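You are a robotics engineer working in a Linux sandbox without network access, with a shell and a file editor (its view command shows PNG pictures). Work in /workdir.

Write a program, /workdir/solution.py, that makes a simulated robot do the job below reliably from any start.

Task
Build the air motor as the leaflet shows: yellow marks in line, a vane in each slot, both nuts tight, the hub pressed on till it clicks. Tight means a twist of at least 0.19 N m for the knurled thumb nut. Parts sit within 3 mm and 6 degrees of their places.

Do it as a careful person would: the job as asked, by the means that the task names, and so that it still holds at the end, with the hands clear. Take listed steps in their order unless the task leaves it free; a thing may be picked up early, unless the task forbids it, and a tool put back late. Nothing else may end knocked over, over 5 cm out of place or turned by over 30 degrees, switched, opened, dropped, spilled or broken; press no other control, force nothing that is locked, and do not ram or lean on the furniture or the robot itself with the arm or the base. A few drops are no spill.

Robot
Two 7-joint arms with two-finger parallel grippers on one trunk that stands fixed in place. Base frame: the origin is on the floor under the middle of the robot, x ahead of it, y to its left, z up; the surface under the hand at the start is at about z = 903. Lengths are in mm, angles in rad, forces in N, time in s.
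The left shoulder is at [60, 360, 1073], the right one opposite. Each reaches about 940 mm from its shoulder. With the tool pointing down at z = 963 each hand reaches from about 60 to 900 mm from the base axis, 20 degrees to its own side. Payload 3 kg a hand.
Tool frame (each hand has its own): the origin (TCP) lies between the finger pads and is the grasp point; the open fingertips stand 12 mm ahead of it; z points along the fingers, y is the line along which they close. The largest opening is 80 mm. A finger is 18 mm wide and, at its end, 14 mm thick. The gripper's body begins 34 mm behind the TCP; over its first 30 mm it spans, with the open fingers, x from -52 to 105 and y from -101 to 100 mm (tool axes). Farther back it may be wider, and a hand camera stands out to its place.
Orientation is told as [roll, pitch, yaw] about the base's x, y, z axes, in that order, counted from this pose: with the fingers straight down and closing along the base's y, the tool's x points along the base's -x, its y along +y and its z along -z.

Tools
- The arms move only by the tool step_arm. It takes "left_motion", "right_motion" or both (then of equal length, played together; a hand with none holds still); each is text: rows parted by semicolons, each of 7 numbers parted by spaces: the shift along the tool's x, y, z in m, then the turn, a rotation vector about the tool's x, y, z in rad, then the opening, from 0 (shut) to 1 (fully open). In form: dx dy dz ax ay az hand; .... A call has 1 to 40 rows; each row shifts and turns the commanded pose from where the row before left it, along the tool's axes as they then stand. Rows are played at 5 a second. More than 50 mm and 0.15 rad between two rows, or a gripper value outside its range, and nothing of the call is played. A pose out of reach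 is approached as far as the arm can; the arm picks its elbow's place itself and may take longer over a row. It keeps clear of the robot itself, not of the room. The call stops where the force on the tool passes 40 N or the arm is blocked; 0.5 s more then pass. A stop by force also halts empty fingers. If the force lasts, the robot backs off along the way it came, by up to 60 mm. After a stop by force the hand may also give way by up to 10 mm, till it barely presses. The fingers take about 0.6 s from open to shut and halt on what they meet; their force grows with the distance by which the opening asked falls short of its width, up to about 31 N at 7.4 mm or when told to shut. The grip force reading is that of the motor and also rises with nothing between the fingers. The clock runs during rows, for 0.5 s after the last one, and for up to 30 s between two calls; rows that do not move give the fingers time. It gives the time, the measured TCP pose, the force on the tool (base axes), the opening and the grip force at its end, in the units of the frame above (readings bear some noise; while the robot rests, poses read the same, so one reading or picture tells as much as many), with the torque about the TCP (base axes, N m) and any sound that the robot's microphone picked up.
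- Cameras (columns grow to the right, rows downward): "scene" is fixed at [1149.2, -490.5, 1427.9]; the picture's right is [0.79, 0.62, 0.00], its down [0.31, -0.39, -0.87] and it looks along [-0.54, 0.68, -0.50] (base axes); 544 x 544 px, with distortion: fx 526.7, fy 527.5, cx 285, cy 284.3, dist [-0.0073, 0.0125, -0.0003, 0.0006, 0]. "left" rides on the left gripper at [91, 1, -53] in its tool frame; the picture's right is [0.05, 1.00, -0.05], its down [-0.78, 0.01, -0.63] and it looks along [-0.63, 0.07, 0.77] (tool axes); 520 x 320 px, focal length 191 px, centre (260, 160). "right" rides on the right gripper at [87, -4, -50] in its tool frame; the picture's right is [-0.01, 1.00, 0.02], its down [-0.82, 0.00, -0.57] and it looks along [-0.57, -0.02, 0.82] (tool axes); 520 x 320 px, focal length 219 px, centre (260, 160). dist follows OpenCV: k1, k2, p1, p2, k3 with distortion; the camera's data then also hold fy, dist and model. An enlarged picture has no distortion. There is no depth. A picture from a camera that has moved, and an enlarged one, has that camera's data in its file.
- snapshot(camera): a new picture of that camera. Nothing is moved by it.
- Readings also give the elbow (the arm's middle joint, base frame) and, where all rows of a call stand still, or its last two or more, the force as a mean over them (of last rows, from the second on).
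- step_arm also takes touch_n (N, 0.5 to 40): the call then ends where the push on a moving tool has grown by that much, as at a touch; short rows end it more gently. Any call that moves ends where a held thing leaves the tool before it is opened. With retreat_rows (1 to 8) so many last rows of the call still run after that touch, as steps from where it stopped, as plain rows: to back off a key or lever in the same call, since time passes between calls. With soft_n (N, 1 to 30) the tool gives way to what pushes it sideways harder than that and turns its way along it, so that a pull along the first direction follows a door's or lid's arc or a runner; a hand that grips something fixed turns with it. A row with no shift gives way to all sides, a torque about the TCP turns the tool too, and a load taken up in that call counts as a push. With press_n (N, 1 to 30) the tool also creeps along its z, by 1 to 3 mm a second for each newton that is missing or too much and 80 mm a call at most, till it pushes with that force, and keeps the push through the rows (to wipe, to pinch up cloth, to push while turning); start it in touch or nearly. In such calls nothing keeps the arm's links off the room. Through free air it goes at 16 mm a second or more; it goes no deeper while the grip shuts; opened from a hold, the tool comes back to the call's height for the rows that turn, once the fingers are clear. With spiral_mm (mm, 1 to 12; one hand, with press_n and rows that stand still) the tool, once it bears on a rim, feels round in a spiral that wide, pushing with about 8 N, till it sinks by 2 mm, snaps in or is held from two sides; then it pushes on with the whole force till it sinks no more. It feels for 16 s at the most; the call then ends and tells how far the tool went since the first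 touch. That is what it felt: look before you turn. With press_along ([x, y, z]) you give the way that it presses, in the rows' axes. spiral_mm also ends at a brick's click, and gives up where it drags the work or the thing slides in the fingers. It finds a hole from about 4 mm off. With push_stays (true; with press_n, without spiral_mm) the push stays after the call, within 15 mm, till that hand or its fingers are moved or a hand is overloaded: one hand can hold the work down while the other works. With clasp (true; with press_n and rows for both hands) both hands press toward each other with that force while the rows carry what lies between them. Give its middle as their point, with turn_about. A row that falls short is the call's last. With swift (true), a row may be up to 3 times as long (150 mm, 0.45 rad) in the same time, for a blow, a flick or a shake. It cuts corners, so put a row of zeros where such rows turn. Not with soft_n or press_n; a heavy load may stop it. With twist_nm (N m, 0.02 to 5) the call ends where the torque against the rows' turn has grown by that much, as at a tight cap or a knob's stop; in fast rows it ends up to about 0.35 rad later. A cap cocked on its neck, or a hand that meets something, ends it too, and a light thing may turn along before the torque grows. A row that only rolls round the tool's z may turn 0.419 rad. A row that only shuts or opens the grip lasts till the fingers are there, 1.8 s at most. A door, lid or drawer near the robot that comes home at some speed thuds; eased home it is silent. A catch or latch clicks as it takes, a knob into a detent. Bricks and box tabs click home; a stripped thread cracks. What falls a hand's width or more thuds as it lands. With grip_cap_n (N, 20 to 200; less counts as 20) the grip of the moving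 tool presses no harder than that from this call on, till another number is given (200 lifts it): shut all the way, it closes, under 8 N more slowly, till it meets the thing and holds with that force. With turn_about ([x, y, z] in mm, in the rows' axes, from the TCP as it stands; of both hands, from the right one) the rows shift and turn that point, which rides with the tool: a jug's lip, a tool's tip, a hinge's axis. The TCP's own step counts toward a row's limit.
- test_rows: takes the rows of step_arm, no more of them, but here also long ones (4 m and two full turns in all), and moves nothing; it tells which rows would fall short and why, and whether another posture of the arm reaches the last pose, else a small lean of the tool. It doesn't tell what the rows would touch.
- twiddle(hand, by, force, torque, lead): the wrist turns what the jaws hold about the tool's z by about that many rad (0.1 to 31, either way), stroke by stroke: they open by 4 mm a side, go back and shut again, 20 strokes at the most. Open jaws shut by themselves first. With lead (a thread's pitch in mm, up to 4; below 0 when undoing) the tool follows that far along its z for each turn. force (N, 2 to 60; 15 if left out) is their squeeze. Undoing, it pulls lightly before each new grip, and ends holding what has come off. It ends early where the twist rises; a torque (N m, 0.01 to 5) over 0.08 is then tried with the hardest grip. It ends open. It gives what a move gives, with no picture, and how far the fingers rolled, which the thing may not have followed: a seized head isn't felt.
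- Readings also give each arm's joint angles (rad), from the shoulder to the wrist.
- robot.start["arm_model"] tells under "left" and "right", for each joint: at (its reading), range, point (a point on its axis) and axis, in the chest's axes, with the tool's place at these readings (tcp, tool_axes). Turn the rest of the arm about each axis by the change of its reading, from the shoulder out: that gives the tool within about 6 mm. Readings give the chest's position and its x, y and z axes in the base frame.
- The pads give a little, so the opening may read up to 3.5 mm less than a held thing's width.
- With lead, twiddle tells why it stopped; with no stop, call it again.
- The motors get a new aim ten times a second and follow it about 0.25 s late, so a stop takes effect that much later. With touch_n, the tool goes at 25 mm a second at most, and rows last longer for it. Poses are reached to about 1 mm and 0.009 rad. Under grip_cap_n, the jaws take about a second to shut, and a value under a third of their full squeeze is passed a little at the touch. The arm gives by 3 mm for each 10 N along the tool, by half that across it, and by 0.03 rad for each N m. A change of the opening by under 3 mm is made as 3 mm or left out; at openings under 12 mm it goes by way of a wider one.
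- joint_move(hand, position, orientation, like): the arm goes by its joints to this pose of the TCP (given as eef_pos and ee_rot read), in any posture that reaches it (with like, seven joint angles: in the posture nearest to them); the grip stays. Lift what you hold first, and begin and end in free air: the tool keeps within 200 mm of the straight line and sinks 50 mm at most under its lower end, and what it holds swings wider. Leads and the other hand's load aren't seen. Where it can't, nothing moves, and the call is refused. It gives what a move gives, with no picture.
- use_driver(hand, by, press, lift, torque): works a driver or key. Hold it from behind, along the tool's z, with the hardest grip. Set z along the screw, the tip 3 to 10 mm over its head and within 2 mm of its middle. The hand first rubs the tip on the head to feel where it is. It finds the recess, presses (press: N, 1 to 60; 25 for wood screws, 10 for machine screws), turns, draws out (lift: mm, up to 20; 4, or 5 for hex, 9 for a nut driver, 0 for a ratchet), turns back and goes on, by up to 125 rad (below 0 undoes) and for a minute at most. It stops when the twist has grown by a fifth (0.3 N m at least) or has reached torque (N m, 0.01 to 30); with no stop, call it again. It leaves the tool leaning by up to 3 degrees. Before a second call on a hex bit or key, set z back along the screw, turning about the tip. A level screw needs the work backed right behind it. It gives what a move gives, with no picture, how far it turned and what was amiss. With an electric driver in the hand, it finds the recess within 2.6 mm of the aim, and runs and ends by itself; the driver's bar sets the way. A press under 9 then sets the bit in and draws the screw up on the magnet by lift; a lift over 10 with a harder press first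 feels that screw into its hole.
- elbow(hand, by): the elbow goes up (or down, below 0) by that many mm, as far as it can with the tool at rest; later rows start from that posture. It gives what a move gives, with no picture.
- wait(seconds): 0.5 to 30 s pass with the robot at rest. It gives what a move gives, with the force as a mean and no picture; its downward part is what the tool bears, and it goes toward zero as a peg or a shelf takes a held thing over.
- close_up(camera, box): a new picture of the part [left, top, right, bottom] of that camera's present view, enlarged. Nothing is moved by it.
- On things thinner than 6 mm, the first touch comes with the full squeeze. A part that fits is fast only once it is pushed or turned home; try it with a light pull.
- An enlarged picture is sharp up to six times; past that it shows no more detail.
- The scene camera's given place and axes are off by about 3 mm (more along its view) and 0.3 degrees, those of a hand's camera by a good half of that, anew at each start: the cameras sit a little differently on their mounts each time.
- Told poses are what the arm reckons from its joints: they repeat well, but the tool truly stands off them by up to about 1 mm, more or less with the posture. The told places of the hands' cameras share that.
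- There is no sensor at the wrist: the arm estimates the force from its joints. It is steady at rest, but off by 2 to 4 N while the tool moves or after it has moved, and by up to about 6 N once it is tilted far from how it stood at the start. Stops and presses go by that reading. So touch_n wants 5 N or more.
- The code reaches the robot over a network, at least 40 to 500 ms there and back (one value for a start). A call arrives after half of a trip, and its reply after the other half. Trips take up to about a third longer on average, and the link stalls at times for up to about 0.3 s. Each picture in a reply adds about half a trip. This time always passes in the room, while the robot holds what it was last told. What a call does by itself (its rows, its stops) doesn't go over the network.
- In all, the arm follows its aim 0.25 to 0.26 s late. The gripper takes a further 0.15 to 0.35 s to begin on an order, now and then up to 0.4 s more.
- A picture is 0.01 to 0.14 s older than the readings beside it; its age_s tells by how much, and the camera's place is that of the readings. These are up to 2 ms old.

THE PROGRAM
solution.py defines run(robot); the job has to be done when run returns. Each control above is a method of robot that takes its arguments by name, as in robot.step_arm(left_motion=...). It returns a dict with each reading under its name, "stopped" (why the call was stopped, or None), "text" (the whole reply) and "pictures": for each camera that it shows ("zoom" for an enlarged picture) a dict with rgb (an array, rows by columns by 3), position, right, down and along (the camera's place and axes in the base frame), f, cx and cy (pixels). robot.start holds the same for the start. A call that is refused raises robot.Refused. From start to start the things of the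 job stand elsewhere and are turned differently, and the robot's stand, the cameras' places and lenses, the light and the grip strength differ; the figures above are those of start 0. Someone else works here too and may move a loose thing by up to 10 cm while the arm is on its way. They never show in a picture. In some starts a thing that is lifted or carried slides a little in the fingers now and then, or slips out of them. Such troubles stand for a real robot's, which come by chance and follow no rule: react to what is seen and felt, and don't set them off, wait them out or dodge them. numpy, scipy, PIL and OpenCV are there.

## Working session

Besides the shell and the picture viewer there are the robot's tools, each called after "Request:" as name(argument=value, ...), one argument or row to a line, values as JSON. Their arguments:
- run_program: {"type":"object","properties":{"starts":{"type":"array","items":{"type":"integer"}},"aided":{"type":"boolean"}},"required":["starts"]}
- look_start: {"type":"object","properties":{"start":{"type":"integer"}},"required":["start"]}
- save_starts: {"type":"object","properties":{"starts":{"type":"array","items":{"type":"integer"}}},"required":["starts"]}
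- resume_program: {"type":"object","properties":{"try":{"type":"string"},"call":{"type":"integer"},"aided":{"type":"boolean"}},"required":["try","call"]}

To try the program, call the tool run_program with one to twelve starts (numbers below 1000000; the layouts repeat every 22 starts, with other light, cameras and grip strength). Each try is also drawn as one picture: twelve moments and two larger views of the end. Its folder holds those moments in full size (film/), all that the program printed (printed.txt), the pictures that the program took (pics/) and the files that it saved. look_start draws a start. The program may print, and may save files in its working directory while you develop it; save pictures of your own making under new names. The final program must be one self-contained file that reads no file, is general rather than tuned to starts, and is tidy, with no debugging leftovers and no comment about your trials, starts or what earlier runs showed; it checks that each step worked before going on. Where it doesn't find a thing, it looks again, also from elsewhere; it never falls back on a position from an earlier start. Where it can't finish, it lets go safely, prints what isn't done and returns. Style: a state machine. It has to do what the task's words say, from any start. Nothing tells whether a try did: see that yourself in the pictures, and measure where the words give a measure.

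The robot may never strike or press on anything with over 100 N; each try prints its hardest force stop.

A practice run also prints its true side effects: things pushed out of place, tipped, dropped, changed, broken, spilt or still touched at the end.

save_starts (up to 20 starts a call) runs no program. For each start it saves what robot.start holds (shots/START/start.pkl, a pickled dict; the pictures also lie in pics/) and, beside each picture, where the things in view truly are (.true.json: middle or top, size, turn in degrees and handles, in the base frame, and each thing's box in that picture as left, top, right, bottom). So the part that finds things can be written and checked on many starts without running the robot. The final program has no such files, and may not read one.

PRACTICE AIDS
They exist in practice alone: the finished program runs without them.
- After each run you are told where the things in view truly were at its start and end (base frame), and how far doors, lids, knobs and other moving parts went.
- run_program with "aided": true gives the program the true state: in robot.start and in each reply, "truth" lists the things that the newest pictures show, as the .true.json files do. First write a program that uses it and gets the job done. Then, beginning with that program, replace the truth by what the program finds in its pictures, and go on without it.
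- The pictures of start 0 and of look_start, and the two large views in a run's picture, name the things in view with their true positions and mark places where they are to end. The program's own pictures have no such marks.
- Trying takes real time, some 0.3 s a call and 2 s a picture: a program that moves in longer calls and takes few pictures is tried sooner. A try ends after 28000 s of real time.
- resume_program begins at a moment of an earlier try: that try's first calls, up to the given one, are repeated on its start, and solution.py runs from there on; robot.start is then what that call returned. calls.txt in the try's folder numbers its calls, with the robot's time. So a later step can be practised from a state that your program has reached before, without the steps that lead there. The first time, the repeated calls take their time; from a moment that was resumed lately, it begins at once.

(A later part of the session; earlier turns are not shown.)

```bash
cd /workdir && cat src/a_geometry.py src/b_parts.py
```

```text
import itertools
from collections import Counter
from dataclasses import dataclass
from enum import Enum, auto
from functools import lru_cache

import cv2
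import numpy as np
from scipy import ndimage
from scipy.spatial import cKDTree
from scipy.spatial.transform import Rotation

# ---------------------------------------------------------------- poses

UP = np.array([0.0, 0.0, 1.0])


def shift(x=0.0, y=0.0, z=0.0):
    pose = np.eye(4)
    pose[:3, 3] = x, y, z
    return pose


def turn(x=0.0, y=0.0, z=0.0):
    """The pose that turns by the rotation vector (x, y, z)."""
    pose = np.eye(4)
    pose[:3, :3] = cv2.Rodrigues(np.array([x, y, z], float))[0]
    return pose


def inverse(pose):
    out = np.eye(4)
    out[:3, :3] = pose[:3, :3].T
    out[:3, 3] = -pose[:3, 3] @ pose[:3, :3]
    return out


def carry(pose, points):
    return np.asarray(points, float) @ pose[:3, :3].T + pose[:3, 3]


def raised(pose, height):
    return shift(z=height) @ pose


def placed(pose, point):
    """The same orientation at another place."""
    out = pose.copy()
    out[:3, 3] = point
    return out


def turned(pose, vector, about=None):
    """The pose turned by a rotation vector in base axes, about a point or its own origin."""
    about = pose[:3, 3] if about is None else np.asarray(about, float)
    return shift(*about) @ turn(*vector) @ shift(*-about) @ pose


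def turn_between(start, end):
    """The rotation vector, in base axes, from one pose to another."""
    return Rotation.from_matrix(end[:3, :3] @ start[:3, :3].T).as_rotvec()


def steps_between(start, end, pace, swing):
    """Poses up to the end, at most pace mm and swing rad apart."""
    way, twist = (end - start)[:3, 3], turn_between(start, end)
    count = int(max(length(way) / pace, length(twist) / swing)) + 1
    return [shift(*way * share) @ turned(start, twist * share) for share in np.arange(1, count + 1) / count]


def length(vector):
    return float(np.linalg.norm(vector))


def gap(one, other):
    """How far apart two poses are, in mm at a hand's breadth from their origins."""
    return length((one - other)[:3, 3]) + 100 * length(turn_between(one, other))


def unit(vectors):
    return vectors / (np.linalg.norm(vectors, axis=-1, keepdims=True) + 1e-12)


def tilt_of(pose):
    return np.arccos(np.clip(pose[..., 2, 2], -1, 1))


def yaw_of(vector):
    return float(np.arctan2(vector[1], vector[0]))


def wrapped(angle, period=2 * np.pi):
    return (angle + period / 2) % period - period / 2


def spread_over(low, high, step):
    return np.linspace(low, high, int(np.ceil((high - low) / step)) + 1)


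def lattice(half_sizes, step):
    """The points of a grid round the origin."""
    lines = [np.arange(-int(half / step), int(half / step) + 1) * float(step) for half in half_sizes]
    return np.stack(np.meshgrid(*lines, indexing="ij"), -1).reshape(-1, len(lines))


def spins(count):
    return np.array([turn(z=2 * np.pi * k / count) for k in range(count)])


DOWN = turn(y=np.pi)

# ---------------------------------------------------------------- shapes


class Block:
    """A box with rounded upright corners; with full rounding, a cylinder."""

    def __init__(self, half_x, half_y, low, high, radius=0.0, at=(0.0, 0.0), yaw=0.0):
        self.half = np.array([half_x, half_y], float)
        self.low, self.high, self.radius, self.at, self.yaw = low, high, radius, np.array(at), yaw
        self.pose = turn(z=yaw) @ shift(*at)
        signs = np.array([[1, 1], [-1, 1], [-1, -1], [1, -1]])
        corners = np.unique(signs * (self.half - radius), axis=0)
        self.corners = carry(self.pose, np.c_[corners, np.zeros(len(corners))])
        angles = yaw + np.linspace(0, 2 * np.pi, 24 if radius else 4, endpoint=False)
        sides = np.c_[np.cos(angles), np.sin(angles), 0 * angles]
        self.normals = np.vstack([sides, UP, -UP])
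        self.offsets = np.r_[(sides @ self.corners.T).max(1) + 0.99 * radius, high, -low]

    def scaled(self, size):
        return Block(*self.half * size, self.low * size, self.high * size, self.radius * size, self.at * size, self.yaw)

    def hides(self, points, eye, margin):
        """Which of the points the block, grown by margin, hides from the eye."""
        outside = points @ self.normals.T - self.offsets - margin
        rate = (eye - points) @ self.normals.T + 1e-9
        crossing = -outside / rate
        enter = np.where(rate < 0, crossing, 0).max(1)
        leave = np.where(rate > 0, crossing, 1).min(1)
        return np.maximum(enter, 0) < np.minimum(leave, 1)

    def distance(self, points):
        local = carry(inverse(self.pose), points)
        over = np.abs(local[..., :2]) - self.half + self.radius
        side = np.linalg.norm(np.maximum(over, 0), axis=-1) + np.minimum(over.max(-1), 0) - self.radius
        end = np.maximum(self.low - local[..., 2], local[..., 2] - self.high)
        return np.hypot(np.maximum(side, 0), np.maximum(end, 0)) + np.minimum(np.maximum(side, end), 0)

    def rim(self, z):
        """The outline at one height, as a polyline."""
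        inner, points = self.half - self.radius, []
        for k, sign in enumerate(([1, 1], [-1, 1], [-1, -1], [1, -1])):
            angles = (k + np.linspace(0, 1, 13)) * np.pi / 2
            points.append(sign * inner + self.radius * np.c_[np.cos(angles), np.sin(angles)])
        points = np.vstack(points + [points[0][:1]])
        return carry(self.pose, np.c_[points, np.full(len(points), z)])

    def skin(self, step):
        """Points spread over the block's surface."""
        face = np.array(list(itertools.product(*(spread_over(-half, half, step) for half in self.half), [self.low])))
        face = carry(self.pose, face)
        face = face[self.distance(face) < 1e-6]
        wall = along(self.rim(0), step)[0]
        return np.vstack([face, face + (self.high - self.low) * UP,
                          *(wall + z * UP for z in spread_over(self.low, self.high, step))])

    def flanks(self, eye, step):
        """Points on the upright edges and outlines that the eye sees."""
        feet = self.corners
        if self.radius:
            away = (eye - feet) * [1, 1, 0]
            cos = np.minimum(self.radius / (np.linalg.norm(away, axis=1, keepdims=True) + 1e-9), 1)
            ahead = unit(away)
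            across = ahead[:, [1, 0, 2]] * [-1, 1, 0] * np.sqrt(1 - cos ** 2)
            feet = np.vstack([feet + self.radius * (ahead * cos + side * across) for side in (-1, 1)])
        count = max(1, int((self.high - self.low) / step + 0.37))
        heights = self.low + (np.arange(count) + 0.5) / count * (self.high - self.low)
        return (feet[:, None] + heights[:, None] * UP).reshape(-1, 3)


def rod(radius, low, high, at=(0.0, 0.0)):
    return Block(radius, radius, low, high, radius, at)


def ring(radius, z, at=(0.0, 0.0), start=0.0, end=2 * np.pi):
    angles = np.linspace(start, end, 73)
    return np.c_[at[0] + radius * np.cos(angles), at[1] + radius * np.sin(angles), np.full(73, z)]


def along(line, step):
    """Evenly spread points of a polyline, and its direction at each."""
    line = np.asarray(line, float)
    run = np.r_[0, np.cumsum(np.linalg.norm(np.diff(line, axis=0), axis=1))]
    count = max(1, int(run[-1] / step + 0.37))
    marks = (np.arange(count) + 0.5) / count * run[-1]
    before, after = (np.column_stack([np.interp(marks + d, run, c) for c in line.T]) for d in (-0.05, 0.05))
    return (before + after) / 2, unit(after - before)


class Shape:
    """A part: blocks for its bulk and polylines for the edges that pictures show of it."""

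    def __init__(self, blocks, lines=(), step=3.0):
        self.blocks, self.lines = blocks, lines
        self.height = max(block.high for block in blocks)
        self.middle = np.array([0, 0, self.height / 2])
        skin = np.vstack([block.skin(step) for block in blocks])
        self.skin = skin[np.sum([block.distance(skin) < 0.01 for block in blocks], axis=0) < 2]
        self.reach = float(np.linalg.norm(self.skin - self.middle, axis=1).max())
        self.sampled = {}

    def hides(self, points, eye, margin):
        return np.any([block.hides(points, eye, margin) for block in self.blocks], axis=0)

    def all_edges(self, eye, step):
        if step not in self.sampled:
            self.sampled[step] = [np.vstack(a) for a in zip(*(along(line, step) for line in self.lines))]
        points, ways = self.sampled[step]
        flanks = np.vstack([block.flanks(eye, step) for block in self.blocks])
        return np.vstack([points, flanks]), np.vstack([ways, np.tile(UP, (len(flanks), 1))])

    def edges(self, eye, step):
        """Points and directions of the edges in sight of an eye, all in the shape's frame."""
        points, ways = self.all_edges(eye, step)
        seen = ~self.hides(points, eye, -0.1)
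        return points[seen], ways[seen]


# ---------------------------------------------------------------- the gripper

FINGERTIP = 12.0
WIDEST = 80.0
PALM = Shape([Block(18.5, 101, -58, -34, 4), Block(26, 103, -75, -58, 8), Block(31, 104, -106, -75, 10),
              Block(17, 16.5, -80, -45, at=(-36, 0)), Block(14, 14, -90, -50, at=(96, 0)),
              Block(48, 14, -104, -64, at=(70, 0))], step=7.0)
WRIST = Shape([rod(46, -170, -106), rod(60, -270, -170), Block(32, 102, -160, -106, 20)], step=15.0)


@lru_cache(maxsize=None)
def fingers(opening):
    sections = [(8.8, 0, 14.4, -5.5, 9.5), (6.8, 0, 14.4, 9.5, FINGERTIP), (9.3, 8.3, 19.0, -11, -5.5),
                (9.8, 11, 22.5, -17, -11), (10.6, 11, 26.4, -34, -17)]
    return Shape([Block(half, (outer - inner) / 2, low, high, at=(0, side * (opening + inner + outer) / 2))
                  for side in (-1, 1) for half, inner, outer, low, high in sections], step=3.5)


def fingertip_edges(opening):
    """The edges of the fingertips as the hand's own camera sees them."""
    edges = [[(8.66, 9.43, -4.5), (8.66, 9.43, 7)], [(8.66, 14.35, -4.5), (8.66, 14.35, 7)],
             [(8.66, 2, -5.52), (8.66, 14, -5.52)], [(-8.66, 1.5, -5.52), (-8.66, 7.7, -5.52)],
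             [(-8, 8.29, -5.52), (8, 8.29, -5.52)], [(6.7, 1.5, 11.32), (6.7, 13.5, 11.32)]]
    cores = [Block(1, 1, -1, 0, at=(0, side * (opening / 2 + 5))) for side in (-1, 1)]
    return Shape(cores, [(np.array(edge) + [0, opening / 2, 0]) * [1, side, 1] for edge in edges for side in (-1, 1)])


# ---------------------------------------------------------------- the kit, at its nominal size

KIT = {"cylinder": 1, "plate": 1, "bearing": 2, "hub": 1, "vane": 4, "rotor": 1, "nut": 2}
TABLE_HEIGHT = 901.0
BOARD_CENTRE, BOARD_HALF, BOARD_THICKNESS = np.array([0.0, -30.0]), np.array([280.0, 120.0]), 12.0
STUD_X, STUD_TOP = 40.0, 99.0
DECK, CYLINDER_TOP, PLATE_TOP, POCKET_DEPTH = 32.0, 71.7, 84.7, 8.0
ROTOR_FOOT, ROTOR_FACE, ROTOR_LENGTH = 24.2, 46.8, 79.0
SHAFT_TOP = ROTOR_FOOT + ROTOR_LENGTH
VANE_RADIUS, HUB_BORE = 14.7, 14.0
VANE_HOLDER = Shape([Block(9, 5, 0, 11)])


def kit_shapes(size):
    """Every shape stands on its own z = 0; the yellow marks face its -y."""
    studs = [(side * STUD_X, 0) for side in (-1, 1)]
    quarters = np.arange(4) * np.pi / 2

    def slab(low, high):
        return Block(52, 28, low, high, 7.4)

    foot, deck = Block(84.4, 51.4, 0, 16), slab(16, DECK)
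    stripe = [[(x, -28, DECK), (x, -28, 16), (x, -48, 16)] for x in (-4.1, 4.1)]
    base = ([foot, deck, *(rod(3, DECK, STUD_TOP, at) for at in studs)],
            [foot.rim(0), foot.rim(16), deck.rim(16), deck.rim(DECK), ring(15.3, DECK), *stripe])

    bearing = [rod(13.9, 0, 7.9)], [ring(13.8, 0), *(ring(r, 7.9) for r in (13.8, 11.74, 8.03, 6.85))]

    slots = [line for side in (-1, 1) for line in (
        [(8, side * 3.05, ROTOR_FACE), (19.5, side * 3.05, ROTOR_FACE)],
        [(8, side * 2.25, 7.8), (19.5, side * 2.25, 7.8)],
        [(19.9, side * 2.25, 7.8), (19.9, side * 2.25, ROTOR_FACE - 1)])]
    rotor = ([rod(19.96, 7.8, ROTOR_FACE), rod(6, 0, ROTOR_LENGTH)],
             [ring(4.8, 0), ring(6, 1.2), ring(4.8, ROTOR_LENGTH), ring(6, ROTOR_LENGTH - 1.2),
              *(ring(19.96, z, start=a + 0.17, end=a + 1.4) for a in quarters for z in (7.8, ROTOR_FACE)),
              *(carry(turn(z=a), line) for a in quarters for line in slots)])

    body = slab(0, 39.7)
    faces = [line for z in (0, 39.7) for line in (body.rim(z), ring(22.5, z, (0, 2.3)), *(ring(4.47, z, at) for at in studs))]
    cylinder = [body], [*faces, *([(x, -28, 0), (x, -28, 39.7), (x, -23.5, 39.7)] for x in (-4.1, 4.1))]

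    blade = Block(6.1, 1.92, 0, 38.6)
    vane = [blade], [blade.rim(0), blade.rim(38.6)]

    lid = slab(0, 13)
    plate = [lid], [lid.rim(0), lid.rim(13), ring(15.3, 13), ring(7, 0), *(ring(3.3, z, at) for at in studs for z in (0, 13))]

    nut = ([rod(11.6, 5.2, 15.7), rod(6.9, 0, 5.2)],
           [ring(11.6, 15.7), ring(11.6, 5.2), ring(6.9, 0), ring(3.3, 0), ring(3.3, 15.7)])

    dogs = [Block(2.66, 3, 23.55, 29.75, at=(7.32, 0), yaw=k * 2 * np.pi / 3) for k in range(3)]
    hub = ([rod(10.95, 0, 23.55), *dogs],
           [ring(10.95, 0), ring(10.95, 23.55), ring(7.3, 0), *(dog.rim(29.75) for dog in dogs)])

    drawn = dict(base=base, bearing=bearing, rotor=rotor, cylinder=cylinder, vane=vane, plate=plate, nut=nut, hub=hub)
    return {name: Shape([block.scaled(size) for block in blocks], [np.array(line) * size for line in lines])
            for name, (blocks, lines) in drawn.items()}
```

```bash
cd /workdir && cat src/h_states.py | head -420
```

```text
# ---------------------------------------------------------------- the job


class State(Enum):
    RISE = auto()
    FIND_BASE = auto()
    SURVEY = auto()
    INSPECT = auto()
    PLAN = auto()
    TURN_ROTOR = auto()
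    GRASP = auto()
    CARRY = auto()
    SET_DOWN = auto()
    INSERT = auto()
    PRESS = auto()
    TIGHTEN = auto()
    CHECK = auto()
    RECOVER = auto()
    WITHDRAW = auto()
    END = auto()


# How often a state may be entered for one part before the job is given up.
PATIENCE = {state: 8 for state in State} | {State.INSPECT: 36, State.PLAN: 16, State.GRASP: 12, State.CARRY: 12,
                                            State.PRESS: 4, State.WITHDRAW: 3}


@dataclass
class Step:
    """One part of the leaflet. Heights are nominal ones above the board."""
    name: str
    kind: str
    seat: float
    entry: float  # the part is brought in above this height
    short: tuple  # how far above its seat it may be let go, the better ones first
    leeway: float  # how much higher still it may stop and yet have entered
    straddle: int  # the opening with which the fingertips press on it
    finish: State = None


STEPS = [
    Step("lower bearing", "bearing", DECK - POCKET_DEPTH, DECK, (4.8, 6.5, 8), 2.5, 16, State.PRESS),
    Step("rotor", "rotor", ROTOR_FOOT, DECK, (0,), 1.5, 0),
    Step("cylinder", "cylinder", DECK, SHAFT_TOP, (0, 5, 10), 3.0, 40),
    *(Step(f"vane {k}", "vane", DECK, SHAFT_TOP, (10, 13, 18), 5.0, 0) for k in (1, 2, 3, 4)),
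    Step("end plate", "plate", CYLINDER_TOP, SHAFT_TOP, (0, 4), 3.0, 30),
    Step("upper bearing", "bearing", PLATE_TOP - POCKET_DEPTH, SHAFT_TOP, (4.8, 8), 18.0, 17, State.PRESS),
    *(Step(f"nut {k}", "nut", PLATE_TOP, SHAFT_TOP, (0,), 10.5, 0, State.TIGHTEN) for k in (1, 2)),
    Step("hub", "hub", SHAFT_TOP - HUB_BORE, SHAFT_TOP, (0,), 9.0, 0, State.PRESS),
]
CRAMPED = 0.15  # the cost from which a slot is turned to a better place before its vane goes in
PRESS_FORCE, NUT_TORQUE, NUT_TURNS, CREEP = 33, 0.2, 7.5, 0.2


class Assembly:
    """The state machine: each state is a method that returns the next state."""

    def __init__(self, robot):
        self.robot = robot
        self.arms = [Arm(robot, name) for name in ("left", "right")]
        self.arm, self.out = self.arms[0], list(self.arms)
        self.todo = list(STEPS)
        self.state, self.retry, self.visits = State.RISE, State.RISE, Counter()
        self.bench = self.area = self.thing = self.way = self.held = self.goal = None
        self.finished = self.doubted = False

    def run(self):
        while self.state is not State.END:
            leaving = self.state is State.WITHDRAW
            self.visits[self.state] += 1
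            if self.visits[self.state] > PATIENCE[self.state]:
                self.state = State.END if leaving else State.WITHDRAW
                continue
            try:
                self.state = getattr(self, self.state.name.lower())()
            except (Setback, self.robot.Refused) as setback:
                print(f"Setback in {self.state.name}: {setback}")
                self.state = State.WITHDRAW if leaving else State.RECOVER
        print("Not done: " + ", ".join(step.name for step in self.todo) if self.todo else "The air motor is built.")

    @property
    def step(self):
        return self.todo[0]

    # ------------------------------------------------------------ moves that several states share

    def use(self, arm):
        """Work with this arm from now on, with the other one out of the way."""
        for other in self.out:
            if other is not arm:
                self.park(other)
        self.arm, self.out = arm, [arm]
        return arm

    def park(self, arm):
        pose = shift(400, 450 * arm.side, ALOFT) @ DOWN
        travel(self.bench, arm, pose, arm.chain.postures([pose])[0][0])

    def overlook(self, eye):
        """Bring the camera of the nearer arm as close as can be to a place high above the bench."""
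        arm = self.use(self.arms[int(eye[1, 3] < 0)])
        tool = eye @ CROSSWISE @ DOWN @ turn(y=0.2) @ shift(*-arm.mount[:3, 3])
        inward = unit(arm.chain.shoulder - tool[:3, 3]) * [1, 1, 0]
        poses = [shift(*back * inward) @ tool for back in range(0, 400, 20)]
        joints, reached = arm.chain.postures(poses)
        arm.opening = WIDEST
        travel(self.bench, arm, poses[reached.argmax()], joints[reached.argmax()])
        return arm

    def look(self, point, span, distance=155.0, count=2):
        """Close views of a point from several sides, as far as a camera can be brought there."""
        views, arms = [], self.arms
        for _ in range(count):
            arm, reach = plan_look(self.bench, arms, self.arm, self.thing, point, distance, views)
            if np.isfinite(reach.cost):
                self.use(arm).opening = WIDEST
                travel(self.bench, arm, reach.pose, reach.joints)
                views.append(arm.close_view(point, span))
                arms = [arm]
        return views

    def hover_over(self, pose, depth, opening):
        """Bring a hand, as upright as can be, over a place on the motor; return its pose at the place itself."""
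        leans = np.radians([0, 2, -2, 4, -4, 8, -8, 12, -12, 16, -16])
        tools = np.vstack([pose @ spins(36) @ DOWN @ turn(y=lean) @ shift(z=-depth) for lean in leans])
        site = Site(self.bench, pose[:3, 3], self.thing)
        costs = site.crowding(raised(tools, 3), opening) + 3 * np.abs(leans).repeat(36)
        arm, reach = min(((arm, site.best_reach(arm, tools, costs + 0.2 * (arm is not self.arm), HOVER))
                          for arm in self.arms), key=lambda way: way[1].cost)
        if np.isinf(reach.cost):
            raise Setback("no hand can be brought over the part")
        self.use(arm).opening = opening
        travel(self.bench, arm, raised(reach.pose, HOVER), reach.joints)
        return shift(*carry(self.sight_motor(), pose[:3, 3]) - pose[:3, 3]) @ reach.pose

    def stroke(self, tool):
        """How far back and how far on, clockwise, the hand is free to turn about the upright line through its TCP."""
        arm, angles = self.arm, lattice((5.0,), 0.1)
        poses = np.array([turned(tool, -angle * UP) for angle in angles])
        free = arm.chain.solve(poses, arm.joints + angles * np.eye(7)[6])[1]
        free &= np.isfinite(Site(self.bench, tool[:3, 3], self.thing).crowding(raised(poses, 3), 16))
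        barred = angles[~free, 0]
        back = barred[barred < 0].max(initial=-4.5) + 0.1
        return back, min(barred[barred > 0].min(initial=4.5) - 0.1, back + 4.4)

    def let_go(self):
        self.held = None
        self.arm.set_opening(self.way.grip.release)
        self.arm.lift(HOVER + 10)

    def lay_down(self, tool):
        """Lower the held part till it stands, and leave it there."""
        self.arm.feel_down(tool)
        self.thing.pose = self.arm.pose @ self.held
        self.thing.pose = settled(self.bench, self.thing)
        self.let_go()

    def put_back(self):
        self.thing.pose = self.arm.pose @ self.held
        travel(self.bench, self.arm, raised(self.way.pick.pose, 2 * HOVER), self.way.pick.joints, self.thing)
        self.lay_down(self.way.pick.pose)

    def search(self, point=None):
        """Have the next survey cover the surroundings of a point, or else the whole bench."""
        bench, self.retry = self.bench, State.SURVEY
        if point is None:
            self.area = Area(bench.at(0, -5), (340, 205))
        else:
            self.area = Area(placed(bench.base.pose, (*point[:2], bench.board_top)), (165, 145))
        return State.SURVEY

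    # ------------------------------------------------------------ measurements that several states share

    def gripping(self):
        grip = self.way.grip
        return 0.5 * grip.width - 0.5 < self.arm.width < grip.opening - 6

    def measure_held(self, *guesses):
        """See how the part sits between the fingers."""
        if not self.gripping():
            raise Setback("the part is not between the fingers")
        arm, thing, depth = self.arm, self.thing, self.way.grip.depth
        shape, others, guesses = thing.shape, self.bench.others(thing), [*guesses, self.held]
        views = [arm.close_view(carry(arm.pose @ self.held, shape.middle), 2.2 * shape.reach + 15)]
        poses = [arm.pose @ shift(z=depth) @ turn(y=swing) @ shift(z=-depth) @ guess
                 for guess in guesses for swing in np.radians(np.arange(-36, 37, 4))]
        slid = hunt(shape, poses, views, lattice((6, 0, 9), 1.2) @ arm.pose[:3, :3].T, 1.0, others)
        fits = [fit(shape, pose, views, (1.0, 0.4, 0.5, 0.04, 0.05, 0.02), others, axes=arm.pose)
                for pose in (slid, *arm.pose @ guesses)]
        found = max(fits, key=lambda entry: entry.support - 0.05 * (entry is fits[0]))
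        if found.support < 0.4:
            raise Setback("the part sits badly between the fingers")
        thing.pose, self.held = found.pose, inverse(arm.pose) @ found.pose

    def sight_motor(self, views=None):
        """Make the motor fit the views, or a picture taken from here; return the small change."""
        bench = self.bench
        top = [thing for thing in bench.built if thing.kind in ("base", "cylinder", "plate") and thing is not self.thing][-1]
        views = views or [self.arm.close_view(top.middle, 120)]
        found = fit(top.shape, top.pose, views, (0.6, 0.6, 0.2 * len(views) ** 2, 0, 0, 0.004), bench.others(top))
        change = found.pose @ inverse(top.pose) if found.support > 0.5 else np.eye(4)
        for thing in bench.built:
            thing.pose = change @ thing.pose
        return change

    def spin_rotor(self, angle):
        for thing in self.bench.fitted("rotor") + self.bench.fitted("vane"):
            thing.pose = turned(thing.pose, angle * UP, self.bench.base.pose[:3, 3])

    def sight_rotor(self):
        """See how the slots stand now; return the change that makes the rotor fit this picture."""
        bench = self.bench
        rotor = bench.fitted("rotor")[0]
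        view = self.arm.close_view(bench.at(z=CYLINDER_TOP + 8)[:3, 3], 70)
        others, before = bench.others(rotor), rotor.pose
        poses = twisted(rotor.shape, before, lattice((0, 0, 0.78), 0.052))
        pose = hunt(rotor.shape, poses, [view], lattice((1.7, 1.7, 0), 0.8), 0.8, others)
        found = fit(rotor.shape, pose, [view], (0.7, 0.7, 0.2, 0.004, 0.004, 0.05), others)
        self.spin_rotor(turn_between(before, found.pose)[2])
        return found.pose @ inverse(before)

    def seats(self):
        """The free places of the present part, each with a cost. Vanes have most room far from the mark."""
        bench, step = self.bench, self.step
        if step.kind == "vane":
            first = yaw_of(bench.fitted("rotor")[0].pose[:3, 0]) - yaw_of(bench.base.pose[:3, 0])
            seats = [(bench.at(z=step.seat) @ turn(z=angle) @ shift((VANE_RADIUS + np.sin(angle)) * bench.size),
                      1 - np.sin(angle)) for angle in first + np.arange(4) * np.pi / 2]
        else:
            seats = [(bench.at(x, 0, step.seat), 0) for x in ((-STUD_X, STUD_X) if step.kind == "nut" else (0,))]
        return [(seat, cost) for seat, cost in seats
                if all(length((seat - thing.pose)[:3, 3]) > 10 for thing in bench.fitted(step.kind))]

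    def goals(self):
        step = self.step
        ways = [(raised(pose, short), cost + 0.1 * (short - step.short[0]))
                for seat, cost in self.seats() if cost < CRAMPED
                for pose in likenesses(step.kind, seat) for short in step.short]
        poses, costs = map(np.array, zip(*ways))
        rise = (step.entry - step.seat) * self.bench.size - step.short[0] + 10
        return Goals(poses, costs, rise, True, np.radians(17) if step.kind in ("nut", "hub") else STEEPEST_LEAN)

    # ------------------------------------------------------------ the states

    def rise(self):
        """Lift both hands over the bench and see how their cameras sit."""
        for arm in self.arms:
            ahead = 540 - 20 * self.visits[State.RISE]
            arm.go(raised(arm.aim, max(ALOFT - arm.pose[2, 3], 0)), shift(ahead, 190 * arm.side, ALOFT) @ DOWN)
            arm.calibrate()
        return State.FIND_BASE

    def find_base(self):
        """Find the motor's base and the kit's size, from another place at each attempt."""
        self.retry, self.out = State.FIND_BASE, list(self.arms)
        ahead, aside = ((520, 190), (620, 150), (560, 330), (440, 150))[(self.visits[State.FIND_BASE] - 1) % 4]
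        for arm in self.arms:
            arm.go(raised(arm.aim, ALOFT - arm.pose[2, 3]), shift(ahead, aside * arm.side, ALOFT) @ DOWN)
        found = find_base([arm.wide_view() for arm in self.arms])
        if not found or found.support < 0.4:
            raise Setback("the motor's base is not in sight")
        self.bench, self.arm = Bench(found.pose, found.size), self.arms[int(found.pose[1, 3] < 0)]
        views = self.look(self.bench.at(z=40)[:3, 3], 160, 190, 3)
        base = self.bench.base
        poses = twisted(base.shape, base.pose, lattice((0, 0, 0.03), 0.015))
        pose = hunt(base.shape, poses, views, lattice((6, 6, 9), 1.5), 1.5)
        found = fit(base.shape, pose, views, (4, 4, 4, 0, 0, 0.05), widths=(2, 1, 0.5, 0.3, 0.2), size_spread=0.03)
        if found.support < 0.45:
            raise Setback("what seemed to be the motor's base is something else")
        self.bench = Bench(found.pose, found.size * self.bench.size)
        return self.search()

    def survey(self):
        """Look over an area from a row of places, for the parts and for what stands in the way."""
        bench, centre, (wide, deep) = self.bench, self.area.centre, self.area.half
        tiles, cloud, first = [], [], bench.grey is None
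        for k, x in enumerate(self.arm.side * spread_over(40 - wide, wide - 40, 125), self.visits[State.SURVEY]):
            arm = self.overlook(centre @ shift(x, -115 - 50 * (k % 2), 385))
            view = arm.wide_view()
            tiles += [arm.close_view(carry(centre, (x, y, 0)), 175) for y in spread_over(80 - deep, deep - 80, 135)]
            arm.go(shift(-35, -35 * np.sign(x or 1)) @ arm.aim)
            cloud.append(stereo(view, arm.wide_view()))
        if first:
            bench.grey = board_colour(bench, tiles)
        take_stock(bench, self.area, tiles, None if first else self.step.kind)
        map_clutter(bench, self.area, tiles, np.vstack(cloud))
        return State.INSPECT

    def inspect(self):
        """See from close by whether the likeliest find is the part, and how it lies."""
        bench, kind, self.retry = self.bench, self.step.kind, State.INSPECT
        looks = self.visits[State.INSPECT]
        if not bench.likeliest(kind) or looks % 12 == 0:
            return self.search()
        self.thing = thing = min(bench.likeliest(kind), key=lambda lead: lead.refusals)
        views = self.look(thing.middle, 2 * thing.shape.reach + 35)
        finds = views and Finder(bench, kind, views, thing.middle, thing).find(
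            Area(shift(*thing.middle), (10, 10)), 1, True, [thing.pose])
        merit = finds[0].merit if finds else 0.0
        if merit > max(SURE - 0.012 * looks, 0.5):
            thing.pose, thing.merit = finds[0].pose, 1.0
            bench.tall = apart_from([thing], bench.tall)
            return State.PLAN
        gone = merit < 0.42 and (thing.merit == 1 or thing.merit > 0.55 and not self.visits[State.SURVEY])
        thing.merit = (0.25 + merit) * min(merit, thing.merit)
        bench.duds.append(Thing(kind, thing.shape, thing.pose))
        return self.search(thing.middle) if gone else State.INSPECT

    def plan(self):
        """Choose arm and grip. If none takes the part straight to its seat, it is first set down in a better way."""
        bench, thing = self.bench, self.thing
        if min(cost for _, cost in self.seats()) > CRAMPED:
            return State.TURN_ROTOR
        planner = Planner(bench, self.arms, thing)
        self.way = planner.plan(self.goals())
        for attitude in attitudes_of(thing.kind):
            if not self.way:
                ways = map(planner.plan, resting_places(bench, self.arms, thing, attitude))
                self.way = min(filter(None, ways), key=lambda way: way.cost, default=None)
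        if not self.way:
            thing.refusals += 1
            raise Setback("no hand can take the part")
        return State.GRASP

    def turn_rotor(self):
        """Turn the rotor by its shaft till an empty slot faces away from the mark."""
        bench, vane = self.bench, self.thing
        self.thing = bench.fitted("rotor")[0]
        slot = min(self.seats(), key=lambda entry: entry[1])[0]
        angle = wrapped(yaw_of(bench.base.pose[:3, 1]) - yaw_of(slot[:3, 0]))
        tool = self.hover_over(bench.at(z=SHAFT_TOP - 10), 0, 22)
        self.arm.feel_down(tool, pace=4)
        self.arm.twiddle(by=-angle, force=10)
        self.spin_rotor(angle)
        self.arm.lift(HOVER + 10)
        self.sight_rotor()
        self.thing = vane
        return State.PLAN

    def grasp(self):
        """Take the part, if it still lies where it was seen."""
        bench, thing, way = self.bench, self.thing, self.way
        arm = self.use(way.arm)
        arm.opening = way.grip.opening
        travel(bench, arm, raised(way.pick.pose, HOVER), way.pick.joints)
        view = arm.close_view(thing.middle, 2 * thing.shape.reach + 15)
        found = fit(thing.shape, thing.pose, [view], (0.5, 0.5, 0.15, 0.005, 0.005, 0.01), bench.others(thing))
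        if found.support < 0.38:
            raise Setback("the part is not where it was")
        tool, thing.pose = found.pose @ inverse(thing.pose) @ way.pick.pose, found.pose
        if arm.feel_down(tool) > 3:
            thing.refusals += 1
            raise Setback("the fingers met something on their way down")
        arm.set_opening(0)
        if not self.gripping():
            raise Setback("the fingers missed the part")
        self.held = inverse(arm.pose) @ thing.pose
        arm.lift(HOVER)
        self.measure_held(*steps_between(self.held, inverse(way.likeness @ way.grip.pose), 10, 0.1))
        return State.CARRY

    def carry(self):
        """Bring the part over its place or, if that cannot be done or has failed twice, over a free spot."""
        bench, arm, thing, way = self.bench, self.arm, self.thing, self.way
        way.offers += 1
        spots = (goals for attitude in attitudes_of(thing.kind) for goals in resting_places(bench, [arm], thing, attitude))
        for goals in itertools.chain([way.goals] * (way.offers < 3), spots):
            reach, rise = plan_delivery(bench, arm, thing, self.held @ way.likeness, way.grip.release, goals)
            if np.isfinite(reach.cost):
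                self.goal, thing.pose = reach.pose @ self.held, arm.pose @ self.held
                travel(bench, arm, raised(reach.pose, rise), reach.joints, thing)
                self.measure_held()
                if gap(self.goal @ inverse(self.held), reach.pose) > 8:
                    return State.CARRY
                return State.INSERT if goals.on_motor else State.SET_DOWN
        self.put_back()
        return State.INSPECT

    def set_down(self):
        """Leave the part on a free spot, to take it anew."""
        self.lay_down(raised(self.goal @ inverse(self.held), -0.5))
        return State.INSPECT

    def insert(self):
        """Line the part up by a last picture and lower it, feeling for the way in if it stops short."""
        arm, step, clicks = self.arm, self.step, self.arm.clicks
        goal = (self.sight_rotor() if step.kind == "vane" else self.sight_motor()) @ self.goal
        tool = goal @ inverse(self.held)
        arm.go(raised(tool, arm.aim[2, 3] - tool[2, 3] - 3), pace=3)
        left = arm.feel_down(tool)
        if left > step.leeway:
            arm.push_down(10, spiral_mm=3)
            left = arm.pose[2, 3] - tool[2, 3]
        if left > step.leeway and arm.feel_down(raised(arm.aim, -left)) > step.leeway:
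            raise Setback("the part did not go in")
        seat = min(self.seats(), key=lambda entry: length((entry[0] - goal)[:2, 3]))[0]
        self.thing.pose, self.retry = placed(goal, seat[:3, 3]), State.CHECK
        self.bench.leads.remove(self.thing)
        self.bench.built.append(self.thing)
        self.finished = not step.finish or step.kind == "hub" and arm.clicks > clicks
        if step.kind != "hub":
            self.let_go()
        return step.finish or State.CHECK

    def press(self):
        """Press the part home, in the grip if it is still held and else with the fingertips."""
        thing, clicks = self.thing, sum(arm.clicks for arm in self.arms)
        if self.held is None:
            tool = self.hover_over(raised(thing.pose, thing.shape.height), FINGERTIP, self.step.straddle)
            self.arm.feel_down(tool, pace=3)
        else:
            tool = raised(self.arm.aim, (thing.pose - self.arm.aim @ self.held)[2, 3])
        self.arm.move(raised(tool, -24), pace=1, touch_n=PRESS_FORCE + self.visits[State.PRESS] - 1)
        self.finished |= thing.kind != "hub" or sum(arm.clicks for arm in self.arms) > clicks
        if self.held is None:
            self.arm.lift(HOVER + 10)
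        else:
            self.let_go()
```

```bash
cd /workdir && sed -n 420,520p src/h_states.py; cat src/d_bench.py
```

```text
            self.let_go()
        return State.CHECK

    def tighten(self):
        """Run the nut down its stud stroke by stroke, till it has twice been felt to withstand the full twist."""
        nut, twists = self.thing, [0.0]
        loose = round(2 * nut.shape.blocks[0].radius + 5.3)
        tool = self.hover_over(raised(nut.pose, nut.shape.height), 0, loose)
        arm = self.arm
        if arm.feel_down(tool) > 3:
            raise Setback("the fingers did not get round the nut")
        back, on = self.stroke(tool)
        if on - back < 0.5:
            raise Setback("the hand has no room to turn the nut")
        sweep_angle = on - back - CREEP
        arm.spin(back)
        for _ in range(int(2 * np.pi * NUT_TURNS / (on - back)) + 10):
            arm.opening = 0
            arm.spin(sweep_angle, CREEP)
            borne = arm.twist
            arm.set_opening(loose)
            twists = sorted([*twists, borne - arm.twist])
            self.finished = twists[-2] >= NUT_TORQUE
            if self.finished:
                break
            sweep_angle *= twists[-1] < 0.75 * NUT_TORQUE
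            arm.spin(-sweep_angle - CREEP)
        arm.lift(HOVER + 10)
        return State.CHECK

    def check(self):
        """See that the part is in its place and all the way down."""
        bench, thing, step = self.bench, self.thing, self.step
        shape, top, again = thing.shape, thing.shape.height * UP, self.doubted
        views = self.look(carry(thing.pose, top), 115, count=2 + again)
        self.sight_motor(views)
        seat, others = thing.pose, bench.others(thing)
        poses = twisted(shape, seat, lattice((0, 0, 1.05 * (thing.kind in ("rotor", "hub"))), 0.08))
        pose = hunt(shape, poses, views, lattice((2, 2, 9), 1) + 9 * UP, 1.0, others)
        found = fit(shape, pose, views, (0.7, 0.7, 1, 0.02, 0.02, 0.05), others)
        face = carry(found.pose, shape.skin[shape.skin[:, 2] > shape.height - 0.5] * [0.8, 0.8, 1])
        missing = painted(bench, views, thing.kind, face) < 0.3 or found.support < (0.25 if thing.kind == "vane" else 0.4)
        self.doubted = missing and not again
        if self.doubted:
            return State.CHECK
        if missing:
            bench.built.remove(thing)
            self.search(thing.middle)
            raise Setback("the part is not in its place")
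        proud = (carry(found.pose, top) - carry(seat, top))[2]
        if not self.finished or proud > (1.2 if self.visits[State.CHECK] < 3 else 2.5):
            return step.finish or State.PRESS
        if thing.kind == "rotor":
            thing.pose = turned(thing.pose, turn_between(thing.pose, found.pose) * UP)
        self.todo.pop(0)
        self.visits.clear()
        return State.INSPECT if self.todo else State.WITHDRAW

    def recover(self):
        """Get the hand clear. A held part is offered once more, or put back; one that slipped out is looked for."""
        arm = self.arm
        if self.held is not None and not self.gripping():
            self.held = None
            if self.retry is not State.CHECK:
                self.thing.merit, back = 0.0, (self.way.pick.pose - arm.pose)[:3, 3] * [1, 1, 0]
                self.search(arm.pose[:3, 3] + min(length(back), 50) * unit(back))
        if arm.opening == 0 and self.way and (self.held is None or self.retry is State.CHECK):
            self.held = None
            arm.set_opening(min(arm.width + 10, WIDEST))
        arm.move(raised(arm.aim, np.clip(ALOFT - arm.pose[2, 3], 0, HOVER)), pace=7)
        if self.held is not None:
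            if self.way.offers < 4:
                self.way.goals.rise += 8
                return State.CARRY
            self.put_back()
        return self.retry

    def withdraw(self):
        """Let go of whatever is held and take the hands away."""
        if self.held is not None and self.visits[State.WITHDRAW] == 1:
            self.put_back()
        elif self.held is not None:
            self.lay_down(raised(self.arm.aim, self.bench.table_top - self.arm.aim[2, 3]))
        for arm in self.out if self.bench else ():
            self.park(arm)
        return State.END


def run(robot):
    Assembly(robot).run()


# ---------------------------------------------------------------- what is known of the bench

SURE, DOUBTFUL = 0.6, 0.2  # the merits above which a find is taken to be real, and below which it is not
SMUDGE = 3.0  # the height given to whatever shows on the floor but is too low to be measured


@dataclass(eq=False)
class Thing:
    kind: str
    shape: Shape
    pose: np.ndarray
    merit: float = 1.0
    refusals: int = 0

    @property
    def middle(self):
        return carry(self.pose, self.shape.middle)

    @property
    def skin(self):
        return carry(self.pose, self.shape.skin)


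class Bench:
    """The motor as far as it is built, the finds that may be loose parts, and points on whatever else stands about."""

    def __init__(self, base_pose, size):
        self.size, self.shapes = size, kit_shapes(size)
        self.base = Thing("base", self.shapes["base"], base_pose)
        self.built, self.leads, self.duds = [self.base], [], []
        self.tall, self.smudges, self.grey = np.zeros((0, 3)), np.zeros((0, 3)), None

    @property
    def board_top(self):
        return self.base.pose[2, 3]

    @property
    def table_top(self):
        return self.board_top - BOARD_THICKNESS * self.size

    @property
    def clutter(self):
        return np.vstack([self.tall, self.smudges])

    def at(self, x=0.0, y=0.0, z=0.0):
        """The pose at a nominal place in the frame of the motor's base."""
        return self.base.pose @ shift(x * self.size, y * self.size, z * self.size)

    def beyond_board(self, points):
        """How far outside the board's outline each point is; below zero, inside."""
        local = carry(inverse(self.at(*BOARD_CENTRE)), points)[..., :2]
        return (np.abs(local) - BOARD_HALF * self.size).max(-1)

    def floor(self, points):
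        return np.where(self.beyond_board(points) < 0, self.board_top, self.table_top)

    def fitted(self, kind):
        return [thing for thing in self.built if thing.kind == kind]

    def likeliest(self, kind):
        """The best finds of a kind, as many as are still to be fitted."""
        leads = [thing for thing in self.leads if thing.kind == kind and thing.merit > DOUBTFUL]
        return sorted(leads, key=lambda thing: -thing.merit)[:KIT[kind] - len(self.fitted(kind))]

    @property
    def things(self):
        return self.built + [thing for kind in KIT for thing in self.likeliest(kind)]

    def others(self, *without):
        return [(thing.shape, thing.pose) for thing in self.things if thing not in without]


def apart_from(things, points):
    """The points that do not lie on one of the things."""
    for thing in things:
        skin = thing.skin
        points = points[(cKDTree(skin[:, :2]).query(points[:, :2])[0] > 20) | (points[:, 2] > skin[:, 2].max() + 30)]
    return points


@dataclass
class Area:
    """A rectangle on the bench."""
    centre: np.ndarray
    half: tuple

    def spots(self, step):
        return carry(self.centre, lattice((*self.half, 0), step))

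    def holds(self, points):
        return (np.abs(carry(inverse(self.centre), points)[..., :2]) < self.half).all(-1)


class Relief:
    """A map of the heights round a place, each raised to the highest within a margin."""

    def __init__(self, bench, centre, half, margin, without=None, cluttered=True):
        reach = 2 if margin < 3 else 4
        self.cell, self.corner = margin / reach, centre[:2] - half
        self.count = int(2 * half / self.cell) + 1
        heights = np.full((self.count, self.count), bench.table_top, np.float32)
        board = Block(*BOARD_HALF, -1, 0, at=BOARD_CENTRE).scaled(bench.size)
        blocks = [(board, bench.base.pose)] + [(b, pose) for shape, pose in bench.others(without) for b in shape.blocks]
        hulls = [carry(pose, np.vstack([block.rim(block.low), block.rim(block.high)])) for block, pose in blocks]
        for hull in sorted(hulls, key=lambda points: points[:, 2].max()):
            cv2.fillConvexPoly(heights, cv2.convexHull(self.cells(hull)), float(hull[:, 2].max()))
        if cluttered:
            near = bench.clutter
            near = near[(np.abs(near[:, :2] - centre[:2]) < half - self.cell).all(1)]
            np.maximum.at(heights.T, tuple(self.cells(near).T), near[:, 2])
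        disc = np.linalg.norm(lattice((reach, reach), 1), axis=1) < reach + 0.3
        self.heights = cv2.dilate(heights, disc.reshape(2 * reach + 1, -1).astype(np.uint8))

    def cells(self, points):
        return np.rint((points[:, :2] - self.corner) / self.cell).astype(np.int32)

    def under(self, points):
        return np.c_[points[:, :2], self.heights.T[tuple(self.cells(points).T)]]

    def headroom(self, poses, points):
        """How high the lowest of the points is above the map, in each pose."""
        if not len(poses):
            return np.zeros(0)
        onto_map = np.diag([1 / self.cell, 1 / self.cell, 1, 1]) @ shift(*-self.corner) @ poses
        points = np.c_[points, np.ones(len(points))].T.astype(np.float32)
        x, y, z = (onto_map[:, k].astype(np.float32) @ points for k in range(3))
        return (z - cv2.remap(self.heights, x, y, cv2.INTER_NEAREST, borderMode=cv2.BORDER_REPLICATE)).min(1)
```

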